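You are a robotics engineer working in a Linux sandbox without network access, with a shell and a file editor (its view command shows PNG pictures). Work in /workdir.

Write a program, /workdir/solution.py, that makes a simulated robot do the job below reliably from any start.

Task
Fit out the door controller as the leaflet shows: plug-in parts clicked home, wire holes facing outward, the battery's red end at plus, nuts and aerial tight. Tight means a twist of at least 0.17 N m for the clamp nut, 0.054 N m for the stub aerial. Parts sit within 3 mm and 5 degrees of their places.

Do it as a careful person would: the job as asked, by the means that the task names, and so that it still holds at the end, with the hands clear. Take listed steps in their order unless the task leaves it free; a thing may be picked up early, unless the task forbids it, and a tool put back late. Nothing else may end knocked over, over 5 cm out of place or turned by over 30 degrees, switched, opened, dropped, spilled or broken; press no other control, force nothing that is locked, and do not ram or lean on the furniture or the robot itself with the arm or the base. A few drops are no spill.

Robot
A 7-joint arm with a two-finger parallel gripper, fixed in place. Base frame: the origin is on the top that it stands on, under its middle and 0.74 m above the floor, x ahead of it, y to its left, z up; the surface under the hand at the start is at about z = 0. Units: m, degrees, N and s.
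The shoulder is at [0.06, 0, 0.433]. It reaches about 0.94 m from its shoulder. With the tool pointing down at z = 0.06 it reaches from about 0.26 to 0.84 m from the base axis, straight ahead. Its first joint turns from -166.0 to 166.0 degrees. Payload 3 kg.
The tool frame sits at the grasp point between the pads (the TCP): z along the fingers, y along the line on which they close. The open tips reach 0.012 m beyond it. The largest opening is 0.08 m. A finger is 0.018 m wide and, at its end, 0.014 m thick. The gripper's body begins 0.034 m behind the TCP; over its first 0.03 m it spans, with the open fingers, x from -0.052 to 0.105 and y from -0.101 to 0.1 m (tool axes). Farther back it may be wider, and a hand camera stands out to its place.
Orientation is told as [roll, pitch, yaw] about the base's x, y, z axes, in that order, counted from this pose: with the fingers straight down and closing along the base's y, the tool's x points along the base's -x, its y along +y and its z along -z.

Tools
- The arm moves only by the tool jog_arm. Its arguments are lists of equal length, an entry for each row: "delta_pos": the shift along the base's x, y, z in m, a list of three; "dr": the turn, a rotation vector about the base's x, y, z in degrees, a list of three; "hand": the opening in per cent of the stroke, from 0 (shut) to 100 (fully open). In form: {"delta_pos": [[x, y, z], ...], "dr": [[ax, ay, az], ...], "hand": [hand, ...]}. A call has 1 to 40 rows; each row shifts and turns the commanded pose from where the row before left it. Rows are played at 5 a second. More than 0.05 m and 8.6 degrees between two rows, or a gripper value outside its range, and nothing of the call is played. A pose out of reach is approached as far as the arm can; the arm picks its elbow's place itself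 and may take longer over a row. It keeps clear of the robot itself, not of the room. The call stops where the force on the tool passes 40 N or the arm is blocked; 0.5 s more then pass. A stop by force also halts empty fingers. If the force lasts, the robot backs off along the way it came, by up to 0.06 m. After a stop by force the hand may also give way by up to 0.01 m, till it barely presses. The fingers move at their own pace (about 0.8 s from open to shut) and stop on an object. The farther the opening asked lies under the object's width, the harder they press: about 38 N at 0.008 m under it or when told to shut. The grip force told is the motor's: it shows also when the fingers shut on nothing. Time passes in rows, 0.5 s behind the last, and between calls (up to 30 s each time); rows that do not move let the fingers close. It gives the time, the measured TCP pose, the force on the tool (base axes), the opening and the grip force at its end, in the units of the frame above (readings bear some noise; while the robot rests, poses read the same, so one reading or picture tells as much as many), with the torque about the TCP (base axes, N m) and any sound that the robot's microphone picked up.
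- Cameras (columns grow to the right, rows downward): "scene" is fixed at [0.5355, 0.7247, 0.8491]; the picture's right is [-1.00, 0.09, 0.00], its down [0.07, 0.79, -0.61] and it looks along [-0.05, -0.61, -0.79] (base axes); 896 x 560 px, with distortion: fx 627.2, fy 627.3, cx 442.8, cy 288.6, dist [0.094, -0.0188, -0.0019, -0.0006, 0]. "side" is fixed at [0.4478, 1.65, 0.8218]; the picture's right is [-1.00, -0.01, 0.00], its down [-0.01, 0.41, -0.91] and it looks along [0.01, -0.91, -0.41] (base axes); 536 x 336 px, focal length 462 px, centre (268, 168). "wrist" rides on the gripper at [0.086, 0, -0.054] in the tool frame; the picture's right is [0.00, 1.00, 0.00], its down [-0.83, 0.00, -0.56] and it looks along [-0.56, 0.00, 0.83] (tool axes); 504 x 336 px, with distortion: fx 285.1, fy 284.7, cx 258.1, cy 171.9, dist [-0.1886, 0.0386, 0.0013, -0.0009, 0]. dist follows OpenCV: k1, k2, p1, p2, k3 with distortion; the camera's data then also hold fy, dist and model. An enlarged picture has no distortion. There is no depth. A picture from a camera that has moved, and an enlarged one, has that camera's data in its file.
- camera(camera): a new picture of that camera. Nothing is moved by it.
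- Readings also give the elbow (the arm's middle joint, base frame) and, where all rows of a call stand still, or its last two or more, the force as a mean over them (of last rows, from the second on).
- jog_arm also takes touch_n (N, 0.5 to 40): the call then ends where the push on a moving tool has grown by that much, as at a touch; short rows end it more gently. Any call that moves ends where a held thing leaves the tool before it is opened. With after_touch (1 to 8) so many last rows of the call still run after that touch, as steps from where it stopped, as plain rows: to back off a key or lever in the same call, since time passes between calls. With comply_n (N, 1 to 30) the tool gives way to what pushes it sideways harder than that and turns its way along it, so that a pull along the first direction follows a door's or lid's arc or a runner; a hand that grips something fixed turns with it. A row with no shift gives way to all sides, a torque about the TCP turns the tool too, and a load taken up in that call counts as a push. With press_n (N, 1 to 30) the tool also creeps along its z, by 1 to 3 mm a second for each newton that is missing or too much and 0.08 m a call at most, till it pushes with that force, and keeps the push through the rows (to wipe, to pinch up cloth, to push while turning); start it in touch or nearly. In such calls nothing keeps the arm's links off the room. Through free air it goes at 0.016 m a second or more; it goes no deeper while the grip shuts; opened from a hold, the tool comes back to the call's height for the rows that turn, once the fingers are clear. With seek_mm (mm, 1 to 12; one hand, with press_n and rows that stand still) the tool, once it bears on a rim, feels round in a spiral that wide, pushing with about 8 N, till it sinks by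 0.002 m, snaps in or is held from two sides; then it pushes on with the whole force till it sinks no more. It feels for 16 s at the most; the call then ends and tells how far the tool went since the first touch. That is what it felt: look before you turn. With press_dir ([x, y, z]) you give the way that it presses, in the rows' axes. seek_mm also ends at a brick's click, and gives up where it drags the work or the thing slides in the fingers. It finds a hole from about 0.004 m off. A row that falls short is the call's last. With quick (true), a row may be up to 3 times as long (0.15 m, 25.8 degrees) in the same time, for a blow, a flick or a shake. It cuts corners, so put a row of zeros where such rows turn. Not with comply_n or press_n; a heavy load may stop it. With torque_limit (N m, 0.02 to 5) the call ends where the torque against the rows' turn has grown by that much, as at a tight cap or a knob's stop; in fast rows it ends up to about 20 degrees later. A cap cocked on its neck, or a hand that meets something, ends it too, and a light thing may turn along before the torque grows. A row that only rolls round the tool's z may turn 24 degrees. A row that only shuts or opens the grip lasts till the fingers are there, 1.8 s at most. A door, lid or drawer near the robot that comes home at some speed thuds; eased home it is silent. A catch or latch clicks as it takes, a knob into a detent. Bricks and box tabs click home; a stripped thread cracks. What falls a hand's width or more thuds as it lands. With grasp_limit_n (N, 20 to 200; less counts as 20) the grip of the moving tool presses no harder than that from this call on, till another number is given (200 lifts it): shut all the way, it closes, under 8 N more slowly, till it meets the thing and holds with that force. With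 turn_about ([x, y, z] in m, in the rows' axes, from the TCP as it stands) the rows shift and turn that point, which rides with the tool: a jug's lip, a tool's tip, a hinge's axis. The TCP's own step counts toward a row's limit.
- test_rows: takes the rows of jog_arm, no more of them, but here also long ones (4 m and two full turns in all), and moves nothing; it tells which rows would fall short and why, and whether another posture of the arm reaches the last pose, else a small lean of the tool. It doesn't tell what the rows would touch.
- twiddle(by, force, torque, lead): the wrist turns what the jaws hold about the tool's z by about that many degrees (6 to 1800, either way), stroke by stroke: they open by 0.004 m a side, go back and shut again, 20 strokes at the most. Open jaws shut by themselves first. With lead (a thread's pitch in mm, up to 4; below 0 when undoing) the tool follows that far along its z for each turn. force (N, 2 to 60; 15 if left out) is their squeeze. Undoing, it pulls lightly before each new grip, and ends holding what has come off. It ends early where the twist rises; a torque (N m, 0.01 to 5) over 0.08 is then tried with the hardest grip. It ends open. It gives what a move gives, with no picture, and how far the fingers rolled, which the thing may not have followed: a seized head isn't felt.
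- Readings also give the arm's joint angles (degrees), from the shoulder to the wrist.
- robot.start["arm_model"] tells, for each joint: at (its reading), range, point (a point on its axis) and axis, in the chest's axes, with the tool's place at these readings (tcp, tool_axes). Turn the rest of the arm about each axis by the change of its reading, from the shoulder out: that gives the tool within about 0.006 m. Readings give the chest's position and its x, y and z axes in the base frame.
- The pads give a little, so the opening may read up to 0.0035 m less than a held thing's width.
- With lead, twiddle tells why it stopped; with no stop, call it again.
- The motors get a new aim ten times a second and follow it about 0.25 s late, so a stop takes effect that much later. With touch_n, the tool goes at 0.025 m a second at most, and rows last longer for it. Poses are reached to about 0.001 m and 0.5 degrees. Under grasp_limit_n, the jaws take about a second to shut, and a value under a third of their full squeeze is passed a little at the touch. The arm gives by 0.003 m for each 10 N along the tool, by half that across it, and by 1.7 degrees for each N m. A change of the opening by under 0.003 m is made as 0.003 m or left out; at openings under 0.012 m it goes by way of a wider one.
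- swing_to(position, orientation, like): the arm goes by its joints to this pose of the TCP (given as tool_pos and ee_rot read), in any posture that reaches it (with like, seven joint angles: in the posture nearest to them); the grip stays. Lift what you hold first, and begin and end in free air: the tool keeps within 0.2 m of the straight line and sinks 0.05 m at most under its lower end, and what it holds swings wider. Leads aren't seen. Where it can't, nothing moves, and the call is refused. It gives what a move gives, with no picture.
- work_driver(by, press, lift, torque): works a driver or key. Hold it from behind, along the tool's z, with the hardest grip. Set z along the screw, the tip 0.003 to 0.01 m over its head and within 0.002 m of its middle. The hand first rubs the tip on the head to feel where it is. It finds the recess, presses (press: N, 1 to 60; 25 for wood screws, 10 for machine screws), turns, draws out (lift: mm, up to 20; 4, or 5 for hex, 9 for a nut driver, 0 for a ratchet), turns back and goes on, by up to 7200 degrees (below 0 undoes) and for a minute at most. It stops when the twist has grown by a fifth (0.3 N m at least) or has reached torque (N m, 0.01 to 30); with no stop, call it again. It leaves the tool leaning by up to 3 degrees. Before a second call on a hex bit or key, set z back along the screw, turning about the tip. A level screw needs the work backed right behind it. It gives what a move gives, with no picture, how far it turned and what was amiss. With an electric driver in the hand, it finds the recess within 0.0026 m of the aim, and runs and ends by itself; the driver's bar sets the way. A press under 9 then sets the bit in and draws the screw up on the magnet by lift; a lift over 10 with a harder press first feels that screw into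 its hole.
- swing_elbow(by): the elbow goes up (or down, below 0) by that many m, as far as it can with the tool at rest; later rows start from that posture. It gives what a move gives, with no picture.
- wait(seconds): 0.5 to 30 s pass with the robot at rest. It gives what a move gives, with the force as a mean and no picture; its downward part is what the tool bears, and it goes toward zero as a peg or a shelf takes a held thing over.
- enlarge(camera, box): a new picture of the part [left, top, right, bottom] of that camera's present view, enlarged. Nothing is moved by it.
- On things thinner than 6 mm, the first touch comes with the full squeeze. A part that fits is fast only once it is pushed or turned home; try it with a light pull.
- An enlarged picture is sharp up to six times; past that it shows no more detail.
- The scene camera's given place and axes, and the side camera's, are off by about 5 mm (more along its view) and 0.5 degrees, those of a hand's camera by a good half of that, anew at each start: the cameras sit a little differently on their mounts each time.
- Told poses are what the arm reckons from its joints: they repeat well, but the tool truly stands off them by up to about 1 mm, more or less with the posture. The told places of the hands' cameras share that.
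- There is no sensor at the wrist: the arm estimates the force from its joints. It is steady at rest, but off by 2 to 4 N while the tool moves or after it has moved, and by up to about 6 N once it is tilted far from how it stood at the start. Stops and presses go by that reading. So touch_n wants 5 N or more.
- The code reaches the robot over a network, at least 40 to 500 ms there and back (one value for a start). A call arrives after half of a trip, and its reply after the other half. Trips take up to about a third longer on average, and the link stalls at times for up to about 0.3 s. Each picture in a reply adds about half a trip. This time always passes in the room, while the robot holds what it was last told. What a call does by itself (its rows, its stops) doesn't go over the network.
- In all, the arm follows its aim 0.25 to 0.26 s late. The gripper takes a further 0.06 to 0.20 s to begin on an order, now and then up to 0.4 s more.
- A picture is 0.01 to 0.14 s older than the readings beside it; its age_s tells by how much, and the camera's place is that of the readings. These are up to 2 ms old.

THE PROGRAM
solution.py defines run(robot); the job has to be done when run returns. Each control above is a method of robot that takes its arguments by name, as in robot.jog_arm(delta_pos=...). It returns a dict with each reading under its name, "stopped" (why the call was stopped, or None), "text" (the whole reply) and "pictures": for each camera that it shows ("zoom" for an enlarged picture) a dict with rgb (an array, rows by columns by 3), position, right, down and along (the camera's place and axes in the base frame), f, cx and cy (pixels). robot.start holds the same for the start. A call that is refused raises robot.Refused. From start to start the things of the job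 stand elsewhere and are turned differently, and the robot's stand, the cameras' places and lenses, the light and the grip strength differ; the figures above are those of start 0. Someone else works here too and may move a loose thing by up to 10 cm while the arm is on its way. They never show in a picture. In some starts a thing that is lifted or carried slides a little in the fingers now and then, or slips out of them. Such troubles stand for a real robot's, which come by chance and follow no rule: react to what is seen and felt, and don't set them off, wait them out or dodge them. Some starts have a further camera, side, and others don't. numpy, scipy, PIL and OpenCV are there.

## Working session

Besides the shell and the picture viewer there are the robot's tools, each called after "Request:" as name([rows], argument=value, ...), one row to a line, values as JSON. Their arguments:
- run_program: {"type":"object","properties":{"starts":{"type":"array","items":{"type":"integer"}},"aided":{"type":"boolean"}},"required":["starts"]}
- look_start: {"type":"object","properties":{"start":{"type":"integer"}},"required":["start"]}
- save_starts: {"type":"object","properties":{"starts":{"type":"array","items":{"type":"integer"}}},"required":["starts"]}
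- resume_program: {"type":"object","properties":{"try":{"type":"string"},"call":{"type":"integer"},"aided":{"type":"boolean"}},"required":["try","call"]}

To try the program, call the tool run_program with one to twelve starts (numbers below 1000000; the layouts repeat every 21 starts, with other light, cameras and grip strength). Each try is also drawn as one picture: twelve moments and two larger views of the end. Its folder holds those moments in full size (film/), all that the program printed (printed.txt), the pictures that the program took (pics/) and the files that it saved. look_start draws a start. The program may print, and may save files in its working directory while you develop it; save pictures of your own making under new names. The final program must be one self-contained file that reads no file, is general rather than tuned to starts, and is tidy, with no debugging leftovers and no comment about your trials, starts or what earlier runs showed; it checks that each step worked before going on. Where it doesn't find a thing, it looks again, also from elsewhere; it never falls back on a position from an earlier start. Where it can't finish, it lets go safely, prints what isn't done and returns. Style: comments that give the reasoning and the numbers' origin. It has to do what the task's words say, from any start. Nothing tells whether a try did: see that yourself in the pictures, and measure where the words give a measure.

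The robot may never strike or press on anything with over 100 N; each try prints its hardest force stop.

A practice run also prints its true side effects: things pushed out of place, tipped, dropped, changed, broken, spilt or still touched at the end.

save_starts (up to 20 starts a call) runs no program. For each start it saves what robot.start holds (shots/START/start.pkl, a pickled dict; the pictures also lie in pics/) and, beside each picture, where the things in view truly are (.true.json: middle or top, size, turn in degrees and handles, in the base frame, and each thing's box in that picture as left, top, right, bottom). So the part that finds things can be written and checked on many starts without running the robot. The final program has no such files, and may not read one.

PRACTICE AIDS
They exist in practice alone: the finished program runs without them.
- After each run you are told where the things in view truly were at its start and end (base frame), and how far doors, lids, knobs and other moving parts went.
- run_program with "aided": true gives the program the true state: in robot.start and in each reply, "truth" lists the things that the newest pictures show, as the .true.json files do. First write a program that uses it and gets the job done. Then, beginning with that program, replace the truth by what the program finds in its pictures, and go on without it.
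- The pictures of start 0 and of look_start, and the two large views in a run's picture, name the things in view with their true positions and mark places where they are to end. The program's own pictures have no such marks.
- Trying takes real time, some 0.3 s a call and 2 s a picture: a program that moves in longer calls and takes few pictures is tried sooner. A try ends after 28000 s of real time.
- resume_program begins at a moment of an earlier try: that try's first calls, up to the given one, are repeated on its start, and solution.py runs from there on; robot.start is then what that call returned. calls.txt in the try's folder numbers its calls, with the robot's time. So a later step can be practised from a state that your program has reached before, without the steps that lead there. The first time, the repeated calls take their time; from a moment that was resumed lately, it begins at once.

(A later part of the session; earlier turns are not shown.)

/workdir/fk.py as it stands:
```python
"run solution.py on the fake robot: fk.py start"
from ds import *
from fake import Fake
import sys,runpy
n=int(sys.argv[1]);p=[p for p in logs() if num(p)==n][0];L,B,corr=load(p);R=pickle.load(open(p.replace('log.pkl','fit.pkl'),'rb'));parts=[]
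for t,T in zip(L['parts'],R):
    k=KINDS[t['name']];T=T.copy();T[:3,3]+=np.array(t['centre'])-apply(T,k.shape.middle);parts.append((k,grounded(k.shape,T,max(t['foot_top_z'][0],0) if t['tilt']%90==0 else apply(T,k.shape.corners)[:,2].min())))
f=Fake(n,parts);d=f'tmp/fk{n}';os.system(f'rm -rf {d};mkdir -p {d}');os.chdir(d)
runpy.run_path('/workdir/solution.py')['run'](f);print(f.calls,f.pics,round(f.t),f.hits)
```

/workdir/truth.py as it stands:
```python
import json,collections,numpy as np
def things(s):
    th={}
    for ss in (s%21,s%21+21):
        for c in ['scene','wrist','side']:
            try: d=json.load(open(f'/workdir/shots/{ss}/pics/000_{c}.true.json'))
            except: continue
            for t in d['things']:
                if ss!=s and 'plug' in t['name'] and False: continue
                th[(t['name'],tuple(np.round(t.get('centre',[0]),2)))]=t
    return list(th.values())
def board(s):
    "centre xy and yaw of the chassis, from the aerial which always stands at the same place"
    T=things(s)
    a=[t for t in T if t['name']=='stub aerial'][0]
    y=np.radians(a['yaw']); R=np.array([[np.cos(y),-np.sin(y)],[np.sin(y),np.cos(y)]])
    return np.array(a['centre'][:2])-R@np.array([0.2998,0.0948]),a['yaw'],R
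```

```bash
cd /workdir; cat src/k_plan.py
```

```text
# ---------------------------------------------------------------- choosing grasps

# The pad's face in the tool's x and z: its middle and half its size.
PAD_MIDDLE, PAD_HALF = 3 * MM, 8.75 * MM
# How much wider than the part the jaws stand: to take it, and to let go of it between neighbours.
TAKING, LEAVING = 0.008, 0.004
STEEPEST = 62  # degrees; with more lean the hand would meet the table before the fingers do


class Grasps:
    """All ways to hold a kind of part: TCP poses in its frame, turned in steps of 5 degrees about the closing axis."""

    def __init__(self, kind):
        rows = []
        for group, ((axis, block), sign, angle) in enumerate(itertools.product(kind.grips, (1, -1), range(0, 360, 5))):
            size, centre = np.r_[block[:2], block[3] - block[2]] * MM, Z * np.mean(block[2:]) * MM
            side = np.cross(Z, axis)
            along = turn(axis, angle) @ -Z
            R = np.c_[np.cross(sign * axis, along), sign * axis, along]
            extents = abs(size @ side), size[2]
            face = np.array([u * extents[0] * side + v * extents[1] * Z for u, v in itertools.product(np.linspace(-0.45, 0.45, 10), repeat=2)])
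            # The pads may sit off the face's middle, towards the hand, to keep the finger tips off the ground.
            offsets = []
            for direction, extent in zip((side, Z), extents):
                steps = np.arange(0, extent / 2 + 1.4 * PAD_HALF, np.clip(extent / 7, MM, 6 * MM))
                square = abs(along @ direction) < 0.2
                offsets.append(np.outer(np.r_[steps, -steps[1:]] if square else -np.sign(along @ direction) * steps, direction))
            pads = (offsets[0][:, None] + offsets[1]).reshape(-1, 3)
            touched = (np.abs((face - pads[:, None]) @ R[:, ::2]) < PAD_HALF).all(-1)
            area = extents[0] * extents[1] / (170 * MM ** 2)
            share = np.minimum(touched.mean(1) * max(area, 1), 1)
            # A grip far from the middle lets the part's weight, or the push into its seat, turn it between the pads.
            lever = touched @ face / np.maximum(touched.sum(1), 1)[:, None]
            lever = np.abs(lever @ side) + 0.3 * np.abs(lever[:, 2])
            palm = (kind.shape.corners @ along).min() - (centre + pads) @ along + PAD_MIDDLE > -0.028
            cost = 0.8 * (1 - share) ** 2 + 25 * lever + 0.3 * max(1 - area, 0)
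            for k in np.flatnonzero((share > 0.2) & palm):
                rows.append((pose(centre + pads[k] - PAD_MIDDLE * along, R), size @ axis, group, cost[k]))
        self.T, self.width, self.group, self.cost = (np.array(column) for column in zip(*rows))


grasps = functools.cache(Grasps)


def spread(width, slack):
    """The opening round a part. Under 12 mm the jaws would go by way of a wider one."""
    return max(width + slack, 0.013)


def crowding(room, T, width, opening, shut_room=None):
    """A cost for each TCP pose: zero with plenty of room round hand and fingers, infinite where they would touch."""
    cost = np.full(len(T), np.inf)
    i = np.flatnonzero(room.gap(T, np.vstack([fingers(opening, FINGER.corners), HAND_OUTLINE]), 1) > 0.0007)
    i = i[room.gap(T[i], fingers(opening, FINGER_SKIN), 1) > 0.0007]
    i = i[(shut_room or room).gap(T[i], fingers(width, FINGER_SKIN[FINGER_SKIN[:, 1] < 3 * MM]), 0) > 0.0005]
    body = room.gap(T[i], HAND_SKIN, 5)
    i, body = i[body > 0.0025], body[body > 0.0025]
    tips = room.gap(T[i], fingers(opening, FINGER_SKIN[FINGER_SKIN[:, 2] > -0.012]), 3)
    cost[i] = 0.3 * np.clip(1 - tips / 0.003, 0, 1) + 0.5 * np.clip(1 - body / 0.012, 0, 1) ** 2
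    return cost


def fit(room, ways, T, slack, allowed=True, shut_room=None, reach=True):
    """The cost of each grasp on a part at T (one pose, or one for each grasp)."""
    hands = T @ ways.T
    cost = np.full(len(hands), np.inf, np.float32)
    usable = allowed & (hands[:, 2, 2] < -np.cos(np.radians(STEEPEST))) & (np.abs(hands[:, 2, 1]) < 0.4)
    for width in np.unique(ways.width[usable]):
        i = np.flatnonzero(usable & (ways.width == width))
        cost[i] = crowding(room, hands[i], width, spread(width, slack), shut_room)
    i = np.flatnonzero(np.isfinite(cost))
    if reach and len(i):
        # Grasps of one attitude lie within a few mm of each other, so the arm is tried for the farthest of them.
        i = i[np.argsort(-np.linalg.norm(hands[i, :3, 3] - room.joints.shoulder, axis=1))]
        _, first, member = np.unique(ways.group[i], return_index=True, return_inverse=True)
        cost[i] += room.reach(hands[i[first]])[1][member]
    return cost


def tipped(kind, ways, T, degrees):
    """For each grasp, the part's pose when it is set down short of T by a tilt that spares the hand as much lean."""
    hands = T @ ways.T
    axes = hands[:, :3, 1] * np.sign(hands[:, 2, :1])
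    poses = np.tile(T, (len(hands), 1, 1))
    poses[:, :3, :3] = Rotation.from_rotvec(np.radians(degrees) * axes).as_matrix() @ T[:3, :3]
    poses[:, :3, 3] = apply(T, kind.shape.middle) - poses[:, :3, :3] @ kind.shape.middle
    return grounded(kind.shape, poses, apply(T, kind.shape.corners)[:, 2].min())


class Stage:
    """A way to lay a part down on open ground, and what each grasp costs there to put it and to take it."""

    # A part that is let go up to 10 degrees short of its rest falls into it; the narrowest, a plug's nose, tips at 14.
    TILTS = np.array([0, 5, 10])

    def __init__(self, kind, T, guess=None):
        self.kind, self.T, self.sure = kind, T, False
        if guess:
            self.put, self.take = guess.put, guess.take

    def work_out(self, room, allowed=True, reach=True):
        ways = grasps(self.kind)
        self.take = fit(room, ways, self.T, TAKING, allowed, reach=reach)
        leaning = allowed & ((self.T @ ways.T)[:, 2, 2] > -0.87)
        puts = [self.take] + [fit(room, ways, tipped(self.kind, ways, self.T, tilt), TAKING, leaning, reach=reach) + 0.003 * tilt ** 2 for tilt in self.TILTS[1:]]
        self.put, self.tilt, self.sure = np.min(puts, 0), self.TILTS[np.argmin(puts, 0)], reach
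        if not reach:
            # Until the arm has been tried on it, a stage is taken to cost a little more than a good one does.
            self.put, self.take = self.put + 0.3, self.take + 0.3
        return self


@functools.cache
def open_stages(kind):
    """The part's rests on an empty table. A fuse or card on its blades is no rest."""
    empty = Room(None, (0, 0))
    rests = [up for up in kind.rests if up[2] < 1 or kind not in (RED_FUSE, PURPLE_FUSE, CARD)]
    return [Stage(kind, grounded(kind.shape, pose(-upright(up) @ kind.shape.middle, upright(up)), 0)).work_out(empty, reach=False) for up in rests]


def stages_for(kind, room, board, spots):
    """The ways to lay a part down for a new grasp: at the open spots, and for the card across the wide nests."""
    stages = [Stage(kind, pose(spot, turn(Z, yaw)) @ stage.T, stage) for spot in spots for yaw in range(0, 360, 30) for stage in open_stages(kind)]
    # Flat on the table, the card is too low for pads that lean far enough to stand it up. Its chips, 19.6 mm up, bridge a nest.
    for (_, x, y, _, width, top), yaw in itertools.product(NESTS if kind is CARD else (), (90, -90)):
        if width > 10:
            T = board @ pose(np.array([x, y, top + 2.6]) * MM, turn(Z, yaw) @ upright(Y)) @ pose(-Z * 19.6 * MM)
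            stages.append(Stage(kind, T).work_out(room, reach=False))
    return stages


def variants(kind, T):
    """The poses that describe the same part; for a round one, starting from that with its x level."""
    if kind.same is ALL_ROUND and abs(T[2, 2]) < 0.998:
        T = T @ pose(R=turn(Z, -np.degrees(np.arctan2(T[2, 0], T[2, 1]))))
    return [T @ S for S in kind.same]


def seat_costs(kind, room, seat):
    """The cost of each grasp for the move into the seat, for each of the poses in which the part fits it."""
    ways = grasps(kind)
    lean = np.degrees(np.arccos(np.abs(ways.T[:, 2, 2]).clip(0, 1)))
    if kind.fixing == 'screw':
        # The wrist turns about the tool's own axis, so that has to be the thread's.
        allowed = (lean < 1) & (np.hypot(ways.T[:, 0, 3], ways.T[:, 1, 3]) < 0.1 * MM)
    else:
        allowed = lean < (STEEPEST if kind.fixing == 'click' else 21)
    seats = [seat @ S for S in kind.same]
    return seats, np.array([fit(room, ways, T, LEAVING, allowed) + lean / 70 for T in seats], np.float32)


# hand is the TCP pose at which the jaws shut, from `opening` to about `width`; grasp is that pose in the part's frame.
# goal is the part's next pose, in its seat if `seats`; it is None where the part is only to be brought into the open.
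Move = collections.namedtuple('Move', 'hand width opening grasp goal seats')


def reluctance(hands, shunned):
    """A cost for being like one of the TCP poses that have failed before."""
    return sum((0.7 * (np.abs(hands - hand) < [0.2, 0.2, 0.2, 0.012]).all((1, 2)) for hand in shunned), np.zeros(len(hands)))


def plan(part, room, room_with, seat, stages, shunned, stops_left):
    """The first move of the cheapest way to take a part to its seat, laying it down at most `stops_left` times; or None."""
    kind, ways = part.kind, grasps(part.kind)
    seats, into = seat_costs(kind, room, seat)
    into += [reluctance(T @ ways.T, shunned) for T in seats]
    starts = variants(kind, part.T)
    out = np.array([fit(room_with, ways, T, TAKING, shut_room=room) + reluctance(T @ ways.T, shunned) for T in starts])
    own, seated = (ways.cost + 1).astype(np.float32), into.min(0)
    for _ in range(60):
        put, take = np.array([stage.put for stage in stages]), np.array([stage.take for stage in stages])
        # held[n][g] is the cost from holding the part by grasp g to its seat with at most n stops, lying[n][k] from stage k.
        held, lying = [seated], []
        for _ in range(stops_left):
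            lying.append((take + (own + held[-1])).min(1))
            held.append(np.minimum(seated, (put + lying[-1][:, None]).min(0)))
        total = out + own + held[-1]
        if not np.isfinite(total.min()):
            return None
        start, first = np.unravel_index(total.argmin(), total.shape)
        g, stops = first, []
        for n in reversed(range(stops_left)):
            if held[n + 1][g] >= seated[g]:
                break
            stops.append(stages[(put[:, g] + lying[n]).argmin()])
            g = (stops[-1].take + own + held[n]).argmin()
        doubtful = [stage for stage in stops if not stage.sure]
        if not doubtful:
            goal = tipped(kind, ways, stops[0].T, stops[0].tilt[first])[first] if stops else seats[into[:, first].argmin()]
            width, grasp = ways.width[first], ways.T[first]
            return Move(starts[start] @ grasp, width, spread(width, TAKING), grasp, goal, not stops)
        stage = doubtful[0].work_out(room, np.isfinite(doubtful[0].put))
        stage.put += reluctance(stage.T @ ways.T, shunned)
    return None


def snatch(part, room, room_with, shunned):
    """A move that only gets a part out of a tight place, the hand turned and tilted in any way that fits in there; or None.

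    The pads need not meet its faces squarely: they turn it to themselves, or hold it by two corners.
    """
    shape = part.kind.shape
    points = apply(part.T, np.vstack([piece.rim(max(shape.radius / 9, 1.5 * MM)) for piece in shape.pieces])) - part.middle
    offsets = np.linspace(-1, 1, 9) * max(shape.radius - 0.008, 0.009)
    backs = np.array([-1.5, 0, 1, 2, 3, 4, 5, 6, 7, 8, 9, 10, 12, 14]) * MM + max(points[:, 2].max() - 0.012, 0)
    rows = []
    for yaw, lean, roll in itertools.product(range(0, 360, 10), (0, 15, 30, 45, -15, -30), (0, 10, -10, 20, -20)):
        R = spin(2, yaw) @ spin(1, lean) @ spin(0, roll) @ DOWN
        x, y, z = (points @ R).T
        # The part's extent between the fingers, for each place of the pads and for their last few mm left out.
        beside, beyond = np.abs(x - offsets[:, None]) - PAD_HALF, z + backs[:, None] - PAD_HALF
        sides = []
        for rim, tip in ((-MM, -MM), (1.5 * MM, 2 * MM), (0, 5 * MM)):
            inside = (beside[:, None] < -rim) & (beyond < -tip)
            sides.append([np.where(inside, s * y, -1).max(-1) for s in (1, -1)])
        width, firm, deep = np.sum(sides, 1).clip(0)
        askew = np.degrees(np.arccos(np.abs(R[:, 1] @ part.T[:3, :3]).max()))
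        # Where the part is widest at the pads' very rim, the squeeze tends to drive it out; a long one swings wide as it turns.
        cost = (150 * (width - firm) + 0.5 * (1 - deep / np.maximum(width, MM)) + 20 * (np.abs(offsets)[:, None] + np.abs(backs))
                + askew * shape.radius + abs(lean) / 200 + abs(roll) / 50)
        for i, j in zip(*np.nonzero((firm > 0.7 * width) & (firm > 0.004) & (width < 0.06))):
            middle = (sides[0][0][i, j] - sides[0][1][i, j]) / 2
            rows.append((cost[i, j], width[i, j], *(R @ [offsets[i], middle, -backs[j] - PAD_MIDDLE]), *R.ravel()))
    rows = np.array(sorted(rows)).reshape(-1, 14)
    hands = np.tile(pose(), (len(rows), 1, 1))
    hands[:, :3, 3], hands[:, :3, :3] = part.middle + rows[:, 2:5], rows[:, 5:].reshape(-1, 3, 3)
    own, widths = rows[:, 0] + reluctance(hands, shunned), np.round(rows[:, 1] / 0.002) * 0.002
    best, least = None, np.inf
    for first in range(0, len(rows), 3000):
        chunk = first + np.flatnonzero(own[first:first + 3000] < least)
        for width, slack in itertools.product(np.unique(widths[chunk]), (0.016, 0.01, 0.006)):
            i = chunk[widths[chunk] == width]
            cost = own[i] + crowding(room_with, hands[i], 0.7 * width, spread(width, slack), room) + 0.15 * (slack < TAKING)
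            i, cost = i[cost < least], cost[cost < least]
            if len(i):
                cost += room.reach(hands[i])[1]
                if cost.min() < least:
                    hand, least = hands[i[cost.argmin()]], cost.min()
                    best = Move(hand, width, spread(width, slack), inv(part.T) @ hand, None, False)
    return best
```

```bash
cd /workdir; cat src/m_job.py
```

```text
# ---------------------------------------------------------------- handling the parts

def judge(kind, T, view, white, things):
    """A function that tells for poses near T the share of a part's edges that a view shows. Paint is no help in the hand's shade."""
    sheet = Sheet(view, white, things, kind.shape, apply(T, kind.shape.middle))
    sheet.blur(0.4)
    return lambda U: sheet.shares(sheet.probes(U, things), U)[0]


class Hold:
    """A part between the pads, and its pose T in the tool's frame.

    One picture tells little about the distance from the camera, so T comes from where the part lay when it was
    taken. Later pictures are only compared with the first one, to see whether it has slid since.
    """

    def __init__(self, bench, part, squarely):
        arm = self.arm = bench.arm
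        self.bench, self.part, self.kind, self.width, self.seen = bench, part, part.kind, arm.opening, None
        # Whether the part may be fast in its seat, and so must not be lifted.
        self.fast = part.screwed > OFF
        shape, lay = self.kind.shape, inv(arm.T) @ part.T
        # Shutting has turned the part's faces to the pads and centred it between them.
        across = pose(R=upright(Y))
        self.T = inv(across) @ righted(self.kind, across @ lay)
        self.T[1, 3] -= apply(self.T, shape.middle)[1]
        arm.load = np.vstack([apply(T, np.vstack([shape.corners[::3], shape.skin[0][::5]])) for T in (lay, self.T)])
        if squarely:
            view = self.photo()
            self.T = self.fit(view, self.T, (0.3, 0.3, 0.3, 0.7, 0.7, 0.7), (1, 0.8, 0.6, 0.4, 0.3, 0.3))
            self.seen = self.fit(view, self.T, (1, 0.3, 1, 1, 2, 1), (0.6, 0.4, 0.3, 0.25, 0.2, 0.2))

    @property
    def grasp(self):
        return inv(self.T)

    @property
    def things(self):
        return self.bench.fixed() + self.bench.others([self.part])

    def photo(self):
        return self.arm.photo(apply(self.arm.T @ self.T, self.kind.shape.middle), self.kind.shape.radius + 0.008)

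    def fit(self, view, T, doubt=(2, 0.3, 2, 1, 6, 1), sigmas=(1.5, 1.2, 1, 0.8, 0.6, 0.4, 0.3, 0.25, 0.2, 0.2)):
        """doubt is in mm and degrees, in the tool's axes: the pads fix the part across the jaws, along them it can slide and turn."""
        tool = self.arm.T
        axes = np.kron(np.eye(2), tool[:3, :3])
        prior = axes @ np.diag((np.array(doubt) * np.repeat([MM, np.pi / 180], 3)) ** -2.0) @ axes.T
        return inv(tool) @ refine(self.kind.shape, tool @ T, [view], sigmas, (tool @ T, prior), self.things)[0]

    def check(self):
        """Looks whether the part has slid between the pads, and follows it. Tells whether its pose is known."""
        if self.seen is None:
            return False
        view, tool = self.photo(), self.arm.T
        share = judge(self.kind, tool @ self.seen, view, self.bench.white, self.things)
        edges = share(tool @ self.seen)
        # A part that sits still shows 0.6 of its edges or more. It slides the way of gravity, or turns between the pads.
        down = unit(-tool[2, :3] * [1, 0, 1])
        starts = itertools.product((0, 3, 6), (0, -12, 12)) if edges < 0.6 else [(0, 0)]
        tries = [self.fit(view, pose(down * slid * MM, turn(Y, angle)) @ self.seen) for slid, angle in starts]
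        better = [share(tool @ T) for T in tries]
        # Other light alone moves the fit by up to 1 mm, from one edge of a bevel to the other, but gains little by it.
        if max(better) > edges + 0.12:
            seen, edges = tries[np.argmax(better)], max(better)
            self.T, self.seen = seen @ inv(self.seen) @ self.T, seen
        return edges >= 0.3


class Job:
    """The leaflet's steps, each made of looking, taking, turning the part over where needed, and fitting it."""

    # Places to try where a part misses its seat (mm): along the camera's view, which is the least sure, and across it.
    PECKS = ((0, 0), (1.5, 0), (-1.5, 0), (0, 1.3), (0, -1.3), (3, 0), (-3, 0))
    # Within this height of its home, a plug-in part is past its socket's bevelled rim.
    MOUTH = 0.005
    # The least twist that the task counts as tight (N m), and the thread's pitch (mm).
    THREADS = {NUT: (0.17, 1.0), AERIAL: (0.054, 0.7)}

    def __init__(self, arm):
        self.arm, self.bench, self.hold = arm, Bench(arm), None
        # The opening that the jaws last shut from, and so can go back to.
        self.loose = STROKE

    def transit(self):
        return self.bench.transit([self.hold.part] if self.hold else [])

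    def hover(self, T):
        """Goes to a place straight above the TCP pose T, in a posture from which the arm can sink to it."""
        arm, room = self.arm, self.transit()
        height = max(0.03, arm.headroom(room, T))
        if not any(arm.travel(room, shifted(T, Z * height), q) for q in self.bench.room().approach(T, height, arm.q)):
            raise Trouble('no way for the arm')

    def come_down(self, T, force=8):
        """Sideways till the hand is over T, then down to it. Gives the height that is left."""
        over = shifted(T, Z * (self.arm.aim[2, 3] - T[2, 3]))
        if self.arm.slide(over, 0.04):
            raise Trouble(f'stopped: {self.arm.stopped}')
        return self.arm.sink(T, force)

    def look_again(self, part, views, wary):
        """Checks with one more picture that the part lies as it did, and refines its pose."""
        bench, kind = self.bench, part.kind
        things = bench.fixed() + bench.others([part])
        views.append(self.arm.photo(part.middle, kind.shape.radius + 0.01))
        prior = np.diag(np.r_[2 * MM, 2 * MM, 0.4 * MM, np.radians([0.8, 0.8, 3])] ** -2.0)
        T = refine(kind.shape, part.T, views, (1.5, 1.2, 1, 0.8, 0.6, 0.5, 0.4, 0.3, 0.3), (part.T, prior), things)[0]
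        # A low camera may have a neighbour in its way.
        in_sight = len(kind.shape.visible(T, views[-1], things)) > 0.5 * len(kind.shape.visible(T, views[-1]))
        # A part in its place shows half of its edges or more, the dark and thin card a third.
        if in_sight and judge(kind, T, views[-1], bench.white, things)(T) < (0.4 if wary and kind is not CARD else 0.22):
            part.lose(part.middle)
            raise Trouble('the part is not where it was')
        nest = bench.nest(part) if kind is CARD else None
        if nest is not None:
            # Seen edge on, the card shows its place along its length and its height to 2 mm; its nest shows them to 0.5 mm.
            nest = bench.as_seen(nest, BOARD, views, bench.others())
            T = shifted(T, nest[:3, :3] @ (-apply(inv(nest), T[:3, 3]) * [1, 0, 1]))
        part.T = T

    def take(self, part, move, wary):
        """Shuts the jaws on the part. Unless wary, a poor likeness in the last pictures is enough."""
        arm, kind, views = self.arm, part.kind, []
        arm.jaws(move.opening)
        self.hover(move.hand)
        # From here on the part is described in the same way as the move does.
        part.T = planned = move.hand @ inv(move.grasp)
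        self.look_again(part, views, wary)
        change = level(part.T @ inv(planned))[:3, :3]
        shift = (part.middle - apply(planned, kind.shape.middle)) * [1, 1, 0]
        left = self.come_down(pose(move.hand[:3, 3] + shift, change @ move.hand[:3, :3]), 7)
        if arm.stopped:
            arm.slide(shifted(arm.aim, Z * 0.5 * MM))
        if left > 0.003:
            part.lose(part.middle)
            raise Trouble('the fingers met something above the part')
        self.look_again(part, views, wary)
        self.loose = move.opening
        arm.jaws(0)
        # The pads' give makes the opening read up to 3.5 mm less than the part is wide.
        least, most = (move.width, move.width + 0.002) if move.goal is not None else (kind.shape.size.min(), move.opening - 0.002)
        if not max(least - 0.004, 0.002) < arm.opening < most:
            part.lose(part.middle)
            raise Trouble('the jaws missed the part')
        self.hold = Hold(self.bench, part, move.goal is not None)
        part.lose(part.middle)

    def let_go(self, slack):
        """Opens the jaws a little, and rises clear."""
        arm, hold = self.arm, self.hold
        arm.load, self.hold = np.zeros((0, 3)), None
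        hold.part.lose(apply(arm.T @ hold.T, hold.kind.shape.middle))
        if hold.part.fitted:
            hold.part.T = self.bench.board @ hold.part.seat
        arm.jaws(max(spread(hold.width + MM, slack), arm.asked))
        arm.rise(self.bench.room([hold.part], hold.part.last[2] + hold.kind.shape.size.max() / 2 - 0.015), 0.02)

    def parking(self):
        """A TCP pose that sets the part on open ground about as it is held, and the ground's height."""
        arm, room = self.arm, self.bench.room()
        lean = np.degrees(np.arcsin(arm.T[2, 0]))
        points = np.vstack([fingers(arm.opening, FINGER.corners) + MM * Z, arm.load])
        hands, grounds, costs = [], [], []
        for (rank, spot), share, yaw in itertools.product(enumerate(self.bench.open_spots(room, arm.T[:3, 3])), (1, 0.6, 0.3, 0), range(0, 360, 30)):
            R = spin(2, yaw) @ spin(1, lean * share) @ DOWN
            hands.append(pose(spot - Z * (points @ R[2]).min(), R))
            grounds.append(spot[2])
            costs.append(0.1 * rank + abs(lean) * (1 - share) / 30)
        hands = np.array(hands)
        costs += crowding(room, hands, arm.opening, spread(arm.opening, TAKING)) + room.reach(hands, arm.q)[1]
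        return hands[costs.argmin()], grounds[costs.argmin()]

    def put(self, move=None):
        """Lays the part on open ground, as the move has it or else just as it is held, and looks how it has settled."""
        arm, hold = self.arm, self.hold
        shape = hold.kind.shape
        arm.rise(self.transit(), 0.02)
        T, ground = (move.goal @ move.grasp, apply(move.goal, shape.corners)[:, 2].min()) if move else self.parking()
        self.hover(T)
        doubt = 0.008
        if move and hold.check():
            # If the part has turned between the pads, the hand makes up for as much of that as the table lets it.
            room, hand = self.bench.room(), T
            error = np.degrees(difference(move.goal, hand @ hold.T)[3:] @ hand[:3, 1])
            for R in [turn(hand[:3, 1], error * share) for share in (1, 0.6, 0.3, 0)] + [upright(-hand[:3, 2])]:
                T = grounded(shape, pose(hand[:3, 3], R @ hand[:3, :3]) @ hold.T, ground) @ hold.grasp
                if np.isfinite(crowding(room, shifted(T, Z * MM)[None], hold.width, spread(hold.width, TAKING))[0]):
                    break
            doubt = 0.003
        left = self.come_down(shifted(T, Z * doubt), 6) + doubt
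        if not arm.stopped:
            left = arm.sink(shifted(T, -Z * doubt), 5, 0.008) - doubt
        if left > doubt + 0.003:
            self.bench.avoid(apply(arm.T @ hold.T, shape.middle))
            raise Trouble('something is in the way of the part')
        arm.slide(shifted(arm.aim, Z * 0.4 * MM))
        self.let_go(TAKING)
        self.bench.study(hold.part, hold.part.last, 0.015)

    def line_up(self, seat):
        """Brings the part close over its seat, and measures both from there. Gives the seat as seen."""
        arm, bench, hold = self.arm, self.bench, self.hold
        arm.rise(self.transit(), 0.02)
        self.hover(seat @ hold.grasp)
        self.check_hold(seat)
        if self.come_down(shifted(seat @ hold.grasp, Z * (hold.part.entry + 0.008))) > 0.003:
            raise Trouble('something is in the way of the part')
        self.check_hold(seat)
        views = [arm.photo(seat[:3, 3], radius) for radius in (0.03, 0.07)]
        return bench.as_seen(seat, CHASSIS, views, bench.others() + [(hold.kind.shape, arm.T @ hold.T)])

    def check_hold(self, seat):
        """Makes sure that the part, as it is held now, can still go into its seat."""
        hold, room = self.hold, self.bench.room()
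        known = hold.check()
        T = shifted(seat @ hold.grasp, Z * 0.002)[None]
        free = np.isfinite(crowding(room, T, hold.width, spread(hold.width, LEAVING - MM)) + room.reach(T)[1])[0]
        on_axis = hold.T[2, 2] < -np.cos(np.radians(3)) and np.hypot(*hold.grasp[:2, 3]) < 1.5 * MM
        if not (known and free and (on_axis or hold.kind.fixing != 'screw')):
            raise Trouble('the part has slid too far between the pads')

    def push_home(self, T, firmly):
        """Pushes the part down till the hand is at T. Tells whether it is home, or a nut or the aerial on its thread."""
        arm, part = self.arm, self.hold.part
        if part.kind.fixing == 'screw':
            # On its thread's tip a part stands 4 mm lower than on the stud's top.
            return arm.push(T, 6) < part.entry - 0.0027
        if part.kind.fixing == 'lay':
            left = arm.push(T, 10)
            return left < 0.002 or left < part.entry - 0.002 and arm.push(T, 20) < 0.002
        arm.clicked = False
        for force in (14, 24, 34, 45):
            clicked, left = arm.clicked, arm.push(T, force)
            # The click can come 2 mm before the end, and then one more push follows it.
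            if clicked or arm.clicked and left < 0.8 * MM:
                break
            # Only a part that has found the socket's mouth gets the full force; on the rim that would turn it between the pads.
            if not arm.clicked and (left > part.entry + 0.002 or force > 20 and left > self.MOUTH and not firmly):
                break
        return arm.clicked

    def enter(self, seat, firmly):
        """Gets the part home or onto its thread, trying round about where it misses. Gives the seat as felt."""
        arm, hold = self.arm, self.hold
        for along, across in self.PECKS:
            side = unit((seat @ hold.grasp)[:3, 1] * [1, 1, 0])
            tried = shifted(seat, (along * np.cross(Z, side) + across * side) * MM)
            home = tried @ hold.grasp
            arm.slide(shifted(home, Z * max(arm.aim[2, 3] - home[2, 3], hold.part.entry + 0.002)), touch_n=10)
            if self.push_home(home, firmly and not along and not across):
                return tried
            jammed = hold.kind.fixing == 'click' and arm.T[2, 3] - home[2, 3] < self.MOUTH
            out = max(home[2, 3] + hold.part.entry, arm.T[2, 3]) + 0.003
            # Anywhere else the card would fall flat, so it is left standing in its slot to be taken afresh.
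            if jammed and hold.kind is CARD or arm.slide(shifted(arm.aim, Z * (out - arm.aim[2, 3])), touch_n=PULL):
                self.let_go(LEAVING)
                raise Trouble('the part is stuck')
            if jammed:
                raise Trouble('the part has given way between the pads')
            self.check_hold(seat)
        raise Trouble('the part does not go in')

    def due(self, part):
        """How far to screw a part on for now.

        A nut that bears on one end of the clamp tips it over the battery's edge, off the other stud's thread or hard
        against the other nut. So the two are done up by turns, neither more than one step ahead.
        """
        return min([TIGHT] + [other.screwed + 1 for other in self.bench.parts if other.kind is part.kind and other is not part])

    def screw(self, seat):
        """Turns the part down its thread as far as is due."""
        arm, hold, due = self.arm, self.hold, self.due(self.hold.part)
        least, pitch = self.THREADS[hold.kind]
        home = seat[:3, 3] + Z * hold.grasp[2, 3]
        left, arm.load, arm.asked = arm.T[2, 3] - home[2], np.zeros((0, 3)), spread(hold.width, 0.012)
        hold.part.screwed = LOOSE
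        # The hand wanders as it works, so it is set true after every two turns. Loose is about two turns short of the end.
        for _ in range(round(left / 0.002) - 1 if due == LOOSE else 6):
            # Once the fingers have rolled past the thread's end, they slip: then they grip harder, and less twist has to do.
            slipping = left < -1.5 * pitch * MM
            torque = least * (0.47 if due < TIGHT else 1.25 if slipping else 1.55)
            reply = arm.robot.twiddle(by=720, force=40 if slipping and due == TIGHT else 20, torque=torque, lead=pitch)
            arm.read(reply)
            left -= pitch * MM * reply.get('fingers rolled', 0) / 360
            arm.slide(pose(home + Z * max(left, 0), upright(-arm.T[:3, 2]) @ arm.T[:3, :3]), touch_n=10)
            if due > LOOSE and 'rose to the torque' in reply['text'] or due == SNUG and slipping:
                hold.part.screwed = due
                break
            if reply.get('fingers rolled', 0) < 90:
                break

    def seat(self, seat, standing_in, firmly):
        """Fits the held part, which may stand in its seat already."""
        arm, hold = self.arm, self.hold
        part, screws = hold.part, hold.kind.fixing == 'screw'
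        above = (arm.T @ hold.T - seat)[2, 3]
        # One that was right down before the push has had its click already.
        if standing_in and (screws or self.push_home(shifted(arm.aim, -Z * above), True) or above < MM):
            seat = shifted(seat, (arm.T @ hold.T - seat)[:3, 3] * [1, 1, 0])
        else:
            seat = self.enter(self.line_up(seat), firmly)
        hold.fast, part.fitted = True, part.kind.fixing == 'click'
        if screws:
            self.screw(seat)
        self.let_go(LEAVING)

    def choose(self, part, shunned, stops):
        """The next move for a part; where it cannot be got at, one that takes a neighbour out of the way."""
        bench = self.bench
        room, room_with, seat = bench.room([part]), bench.room(), bench.board @ part.seat
        setting = part, room, room_with, seat, stages_for(part.kind, room, bench.board, bench.open_spots(room, seat[:3, 3])), shunned
        move = plan(*setting, stops) or stops < 3 and plan(*setting, 3)
        if not move or reluctance(move.hand[None], shunned)[0] > 1:
            move = snatch(part, room, room_with, shunned) or move
        if move:
            return part, move
        loose = [other for other in bench.parts if other.T is not None and not (other.fitted or other.screwed or other is part)]
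        for other in sorted(loose, key=lambda other: np.linalg.norm(other.middle - part.middle))[:3]:
            move = np.linalg.norm(other.middle - part.middle) < 0.13 and snatch(other, bench.room([other]), room_with, shunned)
            if move:
                return other, move
        part.lose(part.middle)
        raise Trouble('there is no way to take the part')

    def recover(self, trouble):
        """Gets the hand free and empty after trouble: what it holds is laid down, never let fall."""
        arm = self.arm
        for attempt in range(4):
            try:
                if self.hold and isinstance(trouble, Slipped):
                    self.hold.part.lose(arm.T[:3, 3])
                    arm.load, self.hold = np.zeros((0, 3)), None
                    self.loose = 0
                if self.hold is None:
                    if arm.asked == 0:
                        arm.jaws(self.loose)
                    arm.rise(self.transit(), 0.02)
                elif self.hold.fast:
                    self.let_go(LEAVING)
                elif attempt < 2 and 'held back' not in str(trouble):
                    self.put()
                else:
                    arm.sink(shifted(arm.aim, -Z * arm.aim[2, 3]), 6)
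                    arm.slide(shifted(arm.aim, Z * 0.5 * MM))
                    self.let_go(LEAVING)
                return
            except (Trouble, arm.robot.Refused) as more:
                trouble = more

    def fit(self, part):
        """Brings one part to its seat, whatever happens to it on the way."""
        bench, shunned, stops, failures = self.bench, [], 3, 0
        for _ in range(16):
            try:
                if part.fitted or part.T is None and not bench.find_again(part):
                    return
                beside, above, angle = bench.off_seat(part)
                standing_in = beside < 0.0025 and above < part.entry - MM and angle < 7
                part.screwed = part.screwed if standing_in else OFF
                if standing_in and abs(above) < 0.002 and (part.screwed == TIGHT or part.kind.fixing == 'lay' and angle < 3):
                    part.T, part.fitted = bench.board @ part.seat, True
                    return
                if TIGHT > part.screwed >= self.due(part) and above < 0.004:
                    return
                taken, move = self.choose(part, shunned, stops)
                # The hand's pose counts as one to shun until the step at it has worked.
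                shunned.append(move.hand)
                self.take(taken, move, not failures)
                if move.goal is None:
                    self.put()
                    shunned, stops = [], 3
                    continue
                shunned[-1] = move.goal @ move.grasp
                if move.seats:
                    self.seat(move.goal, standing_in, failures > 0)
                else:
                    self.put(move)
                    stops = max(stops - 1, 0)
                shunned.pop()
            except (Trouble, self.arm.robot.Refused) as trouble:
                print(f'{part.kind.name}: {trouble}')
                self.recover(trouble)
                stops, failures = 3, failures + 1

    def work(self):
        """Goes through the leaflet's steps; what would not go in its turn gets a second chance at the end."""
        parts = self.bench.parts
        self.bench.take_stock()
        # The clamp goes onto the battery, and the nuts onto the clamp.
        needs = {CLAMP: BATTERY, NUT: CLAMP}
        # Each nut has two turns before the aerial's: one to get it on, one to tighten it.
        for part in 2 * (parts[:-1] + parts[-3:]):
            if not part.fitted and all(other.fitted for other in parts if other.kind is needs.get(part.kind)):
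                self.fit(part)
        self.arm.rise(self.transit(), 0.2 - self.arm.T[2, 3])


def run(robot):
    job = None
    try:
        job = Job(Arm(robot))
        job.work()
    except Exception as trouble:
        # Whatever ends the job, the hand must not be left holding a part.
        print(f'Stopped: {trouble!r}')
        if job:
            job.recover(trouble)
    missing = [part.kind.name for part in job.bench.parts if not part.fitted] if job else [kind.name for kind, *_ in STEPS]
    print('Not done: ' + ', '.join(missing) if missing else 'All parts are fitted.')
```

```bash
cd /workdir; cat dbg.py; cat t38.py; cat fk.sh; cat mk.sh
```

```text
# ======== development only: logging wrappers
import pickle,time,os
_out=open('out.txt','w');_t0=time.time();_S={'n':0,'t':0,'img':0}
np.set_printoptions(precision=2,suppress=True,linewidth=200)
def P(*x): print(_S['n'],round(_S['t']),*x,file=_out,flush=True)
U6=np.array([1e3,1e3,1e3,57.3,57.3,57.3])
def _pack(v): return dict(jpg=cv2.imencode('.png',v.rgb)[1],f=v.f,c=v.centre,T=v.T,told=v.told,bl=[b[1] for b in v.blockers])
def _draw(view,shape,T,bl=()):
    im=(255*(view.rgb/255.)**.7).astype(np.uint8)[:,:,::-1].copy();i=shape.visible(T,view,bl)
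    a=view.project(apply(T,shape.points[i]-shape.strokes[i]*.25));b=view.project(apply(T,shape.points[i]+shape.strokes[i]*.25))
    for p,q in zip((a*16).astype(int).tolist(),(b*16).astype(int).tolist()): cv2.line(im,p,q,(255,0,255),1,cv2.LINE_AA,4)
    return im
_tf=open('truth.txt','w')
def _truth(r):
    try:
        t=r.get('truth') or [];t=t['things'] if isinstance(t,dict) else t;key=_S.get('kind','? ?').split()
        for x in t:
            if key[0] in x['name'] and key[-1] in x['name']: print(_S['n'],x['name'],x.get('centre'),x.get('yaw'),x.get('tilt'),x.get('foot_top_z'),file=_tf,flush=True)
    except Exception as e: print(repr(e),file=_tf)
def _save(tag,im,obj=None):
    _S['img']+=1;n=f"d{_S['img']:03d}_{tag}".replace(' ','_');cv2.imwrite(n+'.jpg',im)
    if obj is not None: pickle.dump(obj,open(n+'.pkl','wb'))
    return n[:4]
class _Robot:
    def __init__(s,r): s.r=r;s.start=r.start;s.Refused=r.Refused;s.calls=open('texts.txt','w')
    def __getattr__(s,k):
        f=getattr(s.r,k)
        def g(**a):
            _S['n']+=1
            if _S['t']>_S.get('cap',3000) and not _S.get('capped'): _S['capped']=1;P('TIME CAP');raise TimeoutError('cap')
            try: r=f(**a)
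            except s.Refused as e: P('  REFUSED',k,str(e)[:150],'from',_S.get('q'),a if k=='swing_to' else '');raise
            _S['t']=r.get('time_s',_S['t']);_S['q']=r.get('joint angles');o={x:y for x,y in a.items() if x not in('delta_pos','dr','hand','position','orientation','like','box','camera')}
            if k=='enlarge': _truth(r)
            else:
                print(_S['n'],k,o,np.sum(a.get('delta_pos',[[0]]),0)*1e3,a.get('hand',[''])[-1],r['text'].replace('\n',' | '),file=s.calls,flush=True)
                extra={x:y for x,y in r.items() if x not in('stopped','text','time_s','tool_pos','ee_rot','ft_force','ft_torque','opening','finger_force','joint angles','elbow','pictures','chest position','chest axes','truth','stops so far','mean force') and not x.startswith(('joints allow','stopped in'))}
                if o or r.get('stopped') or extra: P('   ',k[:3],o,(np.sum(a.get('delta_pos',[[0]]),0)*1e3).round(1),'z',round(r['tool_pos'][2]*1e3,1),'F',r['ft_force'],'o',round(r['opening']*1e3,1),str(r.get('stopped') or '')[:60],str(extra or '')[:200])
            return r
        return g
def _wrap(owner,name,after):
    f=owner[name] if isinstance(owner,dict) else getattr(owner,name)
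    def g(*a,**k):
        t=time.process_time()
        try: r=f(*a,**k)
        except Trouble as e: P('TROUBLE in',name,e);raise
        if after: after(r,time.process_time()-t,*a,**k)
        return r
    owner.__setitem__(name,g) if isinstance(owner,dict) else setattr(owner,name,g)
_G=globals()
def _a(r,dt,kind,views,white,things,seeds,shifts):
    n=_save('study_'+kind.name,np.hstack([_draw(v,kind.shape,r[0],things)[:,86:418] for v in views]),dict(kind=kind.name,views=[_pack(v) for v in views],T=r[0],white=white,seed=seeds[0],shifts=shifts))
    P('  interpret',n,kind.name,len(views),'score',round(float(r[1])),'lead',round(min(float(r[2]),999)),r[3],(apply(r[0],kind.shape.middle)*1e3).round(1),'up',r[0][2,:3],round(dt,1))
_wrap(_G,'interpret',_a)
def _a(r,dt,shape,T,views,sigmas,prior=None,blockers=()):
    who=__import__('sys')._getframe(2).f_code.co_name
    if who in('interpret','calibrate','find_leaflet'): return
    if who=='interpret': return
    n=_save(who,np.hstack([_draw(v,shape,r[0],blockers) for v in views]),dict(views=[_pack(v) for v in views],T=T,R=r[0],prior=prior))
    d=difference(r[0],T);c=apply(T,shape.middle) if shape is not CHASSIS else views[0].on_level(views[0].size/2,.025)
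    d[:3]=apply(r[0]@inv(T),c)-c;P('  ',who,n,(d*U6).round(1))
_wrap(_G,'refine',_a)
_judge=judge
def judge(*a):
    f=_judge(*a)
    def g(U): r=f(U);_S.setdefault('sh',[]).append(r);return r
    return g
_wrap(Job,'look_again',lambda *a:P('     shares',np.round(_S.pop('sh',[9])[-1],2)))
_wrap(_G,'match_board',lambda r,dt,*a:P('match_board',round(r[1],2)))
def _a(r,dt,T,stations,c):
    P('calibrate',len(stations),r[0][:3,3]*1e3,round(np.degrees(np.arctan2(r[0][1,0],r[0][0,0])),2),difference(r[1],pose())*U6,round(dt,1))
    pickle.dump(dict(T=T,stations=[[_pack(v) for v in s] for s in stations],r=r),open('cal.pkl','wb'))
_wrap(_G,'calibrate',_a)
def _a(r,dt,part,*a):
    if r is None: return P('PLAN none',part.kind.name,round(dt,1))
    g=r.grasp;lean=lambda H:round(np.degrees(np.arccos(min(-H[2,2],1)))*np.sign(H[2,0]+1e-9))
    P('PLAN',part.kind.name,'up',part.T[2,:3],'width',round(r.width*1e3,1),round(r.opening*1e3),'at',(g[:3,3]*1e3).round(1),'lean',lean(r.hand),'SNATCH' if r.goal is None else (lean(r.goal@g),'SEAT' if r.seats else f'stage {(r.goal[:2,3]*1e3).round()} up {r.goal[2,:3]}'),round(dt,1))
_wrap(_G,'plan',_a);_wrap(_G,'snatch',_a)
_chk=Hold.check
def _check(h):
    T0=h.T;_S['sh']=[];r=_chk(h);d=difference(h.T,T0);c=h.kind.shape.middle;d[:3]=apply(h.T,c)-apply(T0,c)
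    P('   CHECK',r,np.array(_S.pop('sh')),'moved' if d.any() else '',(d*U6).round(1) if d.any() else '');return r
Hold.check=_check
_wrap(Arm,'push',lambda r,dt,a,T,f:P('   PUSH',f,'left',round(r*1e3,1),'clicked',a.clicked))
_wrap(Job,'line_up',lambda r,dt,j,seat:P('   LINEUP shift',((r-seat)[:3,3]*1e3).round(1)))
_wrap(Job,'enter',lambda r,dt,j,seat,f:P('   ENTERED at',((r-seat)[:3,3]*1e3).round(1),'off',(((j.arm.T@j.hold.T)-seat)[:3,3]*1e3).round(1)))
_wrap(Job,'screw',lambda r,dt,j,seat:P('   SCREWED',j.hold.part.screwed))
_wrap(Job,'recover',lambda r,dt,j,t:P('RECOVERED from',t))
_wrap(Bench,'off_seat',lambda r,dt,b,p:P('   off_seat',round(r[0]*1e3,1),round(r[1]*1e3,1),round(r[2],1)) if r[0]<.02 else None)
_wrap(Room,'low_route',lambda r,dt,*a:P('   low_route',None if r is None else len(r),round(dt,1)))
def _state(b): return dict(board=b.board,leaflet=b.leaflet,white=b.white,table=b.table,heap=b.heap,corr=b.arm.correction,parts=[(p.T,p.fitted) for p in b.parts],heights=b.cluttered.heights,centre=b.cluttered.centre)
def _dump(b,name):
    import zlib;open(name,'wb').write(zlib.compress(pickle.dumps(_state(b)),1))
_wrap(Bench,'take_stock',lambda r,dt,b:(P('stock missing',[p.kind.name for p in b.parts if p.T is None],round(dt),'MB',__import__('resource').getrusage(0).ru_maxrss//1024),_dump(b,'stock.pkz')))
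_wrap(Bench,'survey',lambda r,dt,b,*a:P('survey',len(r)//4,round(dt)))
_wrap(Bench,'__init__',lambda r,dt,b,*a:P('bench',round(dt)))
_wrap(Job,'fit',lambda r,dt,j,p:(P('FITTED' if p.fitted else 'LEFT' if p.screwed else 'FAILED',p.kind.name,'cpu',round(time.process_time()),'real',round(time.time()-_t0)),_dump(j.bench,f'state{j.bench.parts.index(p):02d}.pkz')))
def _a(r,dt,room,q0,q1,load):
    if r is None:
        import zlib;P('   NO ROUTE',_S['n'],q0,q1);open(f"noroute{_S['n']}.pkz",'wb').write(zlib.compress(pickle.dumps((room.centre,room.heights,room.lid,q0,q1,load)),1))
_wrap(Room,'route',_a)
_fit=Job.fit
def _f(j,p): _S['kind']=p.kind.name;return _fit(j,p)
Job.fit=_f
_work=Job.work
def _w(j):
    try: _work(j)
    except Exception: P(__import__('traceback').format_exc());raise
Job.work=_w
for _n in('take','put','seat'): _wrap(Job,_n,None)
_wrap(Bench,'find_again',lambda r,dt,b,p:P('find_again',p.kind.name,r))
_run=run
def run(robot): _run(_Robot(robot))
from ds import *
J=Joints(pickle.load(open('shots/0/start.pkl','rb')))
ok,bad=pickle.load(open('tmp/swings.pkl','rb'))
def sv(q):
    T=J.chain(q)[0];cols=[]
    for k in range(7):
        U=J.chain(q+np.eye(7)[k]*.01)[0];dR=U[...,:3,:3]@np.swapaxes(T[...,:3,:3],-1,-2)
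        cols.append(np.concatenate([(U-T)[...,:3,3],.3*np.stack([dR[...,2,1],dR[...,0,2],dR[...,1,0]],-1)],-1)/np.radians(.01))
    return np.linalg.svd(np.stack(cols,-1),compute_uv=False)[...,-1]
def feats(p):
    s=np.linspace(0,1,9)[:,None];q=p[:,0,None]+s*(p[:,1]-p[:,0])[:,None];v=sv(q)*1e3
    T=J.chain(q)[0];P=T[...,:3,3]
    return dict(end=v[:,-1],path=v.min(1),start=v[:,0],off=np.linalg.norm(P-P[:,:1]-s*(P[:,-1:]-P[:,:1]),axis=-1).max(1)*1e3,sink=(np.minimum(P[:,0,2],P[:,-1,2])-P[...,2].min(1))*1e3)
fo,fb=feats(ok),feats(bad);np.set_printoptions(precision=0,suppress=True,linewidth=220)
for k in fo: print(k,'ok pct',np.percentile(fo[k],[0,.2,1,3,10,50,90,99]).round(1),'\n   bad',np.sort(fb[k]).round(1))
for k in np.argsort(fb['end']): print(bad[k,0].round(),bad[k,1].round(),{n:int(v[k]) for n,v in fb.items()})
#!/bin/bash
cd /workdir; export OMP_NUM_THREADS=1 OPENBLAS_NUM_THREADS=1; ./mk.sh dbg.py $EXTRA
for n in "$@"; do (timeout 560 python3 fk.py $n 2>&1 | tail -5) & done; wait
#!/bin/bash
cat src/*.py "$@" > solution.py
```

```bash
cd /workdir; cat t39.py; cat ds.py; cat lg.py; ls runs | tail -20
```

```text
from ds import *
np.set_printoptions(precision=2,suppress=True,linewidth=200)
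U6=np.array([1e3,1e3,1e3,57.3,57.3,57.3])
import sys
for d in sys.argv[1:]:
    C=pickle.load(open(d+'/cal.pkl','rb'));T,corr=C['r'];st=[[unpack(v,corr) for v in s] for s in C['stations']]
    known=np.r_[np.full(3, 1 / 0.004), np.full(3, 1 / 0.006), 0, 0, 0, 1 / 0.001, 1 / 0.001, 0] ** 2;wobble = np.diag(np.repeat([0.0004, 0.001], 3) ** 2);A=np.diag(known)
    print(d,difference(corr,pose())*U6)
    for views in st:
        told=views[0].told
        seen,info=refine(CHASSIS,T,views,(2,1.4,1,1,.7,.7,.5,.5,.4,.3,.3,.25),(T,belief(15,1.0,5.0)))
        G = np.hstack([-np.kron(np.eye(2), told[:3, :3]), np.eye(6)]);G[:3, 3:6] = np.cross(T[:3, 3] - views[0].eye, told[:3, :3].T).T
        W=np.linalg.solve(np.eye(6) + info @ wobble, info);A+=G.T@W@G;dd=difference(seen,T)
        ag=sum(agreement(CHASSIS,seen,v,.3) for v in views)
        print('  eye',(views[0].eye-T[:3,3]).round(2),'right',told[:3,0].round(1),'res',dd*U6,'chi',round(dd@W@dd,1),'seen',round(ag[0],2),round(ag[1]/ag[0],2))
    print('  sd',np.sqrt(np.diag(np.linalg.inv(A)))*np.r_[U6,U6])
from dv import *
from truth import board as tboard, things as tthings
def unpack(d,corr=None):
    v=View(cv2.imdecode(d['jpg'],1),d['f'],d['c'],d['T'] if corr is None else d['told']@corr);v.told=d['told'];v.blockers=[(FINGER,T) for T in d['bl']];return v
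def logs(): return sorted(glob.glob('/workdir/runs/01[0-2]_start*/log.pkl'),key=lambda p:int(p.split('start')[1].split('/')[0]))
def num(p): return int(p.split('start')[1].split('/')[0])
KINDS={'red plug-in fuse':RED_FUSE,'purple plug-in fuse':PURPLE_FUSE,'grey terminal plug':GREY_PLUG,'blue terminal plug':BLUE_PLUG,'green terminal plug':GREEN_PLUG,'orange terminal plug':ORANGE_PLUG,'lock relay':RELAY,'radio module':RADIO,'speech card':CARD,'standby battery':BATTERY,'battery clamp':CLAMP,'clamp nut':NUT,'stub aerial':AERIAL}
def load(p):
    L=pickle.load(open(p,'rb'));B,corr=pickle.load(open(p.replace('log.pkl','cal.pkl'),'rb'));return L,B,corr
def sq(im,n=160): return cv2.resize(im,(n,n),interpolation=cv2.INTER_AREA) if im.size else np.zeros((n,n,3),np.uint8)
import json,zlib
def state(path): return pickle.loads(zlib.decompress(open(path,'rb').read()))
def runview(d,n,corr,opening=.08):
    j=json.load(open(f'{d}/pics/{n:03d}_zoom.json'));j['rgb']=cv2.imread(f'{d}/pics/{n:03d}_zoom.png')[:,:,::-1].copy();v=mkview(j,corr);v.told=campose(j)
    H=v.told@inv(CAMERA);v.blockers=[(FINGER,H@s@pose(Y*opening/2)) for s in TWO_WAYS];return v
def runviews(d,a,b,corr): return [runview(d,n,corr) for n in range(a,b+1) if os.path.exists(f'{d}/pics/{n:03d}_zoom.json')]
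class _A: pass
def mkbench(S,n=0):
    b=Bench.__new__(Bench);b.arm=_A();b.arm.joints=Joints(pickle.load(open('/workdir/shots/0/start.pkl','rb')));b.arm.correction=S['corr']
    b.board,b.leaflet,b.white,b.table,b.heap=S['board'],S['leaflet'],S['white'],S['table'],S['heap'];b.parts=[Part(*s) for s in STEPS]
    for p,(T,f) in zip(b.parts,S['parts']): p.T,p.fitted=T,f
    b.bare=Room(b.arm.joints,S['centre'],b.fixed());b.cluttered=Room(b.arm.joints,S['centre'],(),S['heights']);return b
import sys,re,signal;signal.signal(signal.SIGPIPE,signal.SIG_DFL)
for l in open(sys.argv[1]):
    l=re.sub(r"\"joints allow a turn about the tool's z of\": \[[^]]*\],? ?","",l)
    l=re.sub(r"'stops so far': '[^']*',? ?","",l)
    l=l.replace("'mean force': ","mf");l=re.sub(r"stopped in row (\d+): the force on the tool changed by as much a?",r"TOUCH\1",l)
    l=re.sub(r"'stopped in row.*$","",l);l=re.sub(r"\{,? ?\}","",l);l=re.sub(r" +"," ",l).replace('[ ','[').replace(' ]',']')
    print(l.rstrip())
014_start15
014_start16
014_start17
014_start18
014_start2
014_start5
014_start8
015_start12
015_start17
015_start19
015_start2
016_start21
016_start24
016_start25
016_start27
016_start28
016_start30
016_start31
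016_start35
016_start41
```

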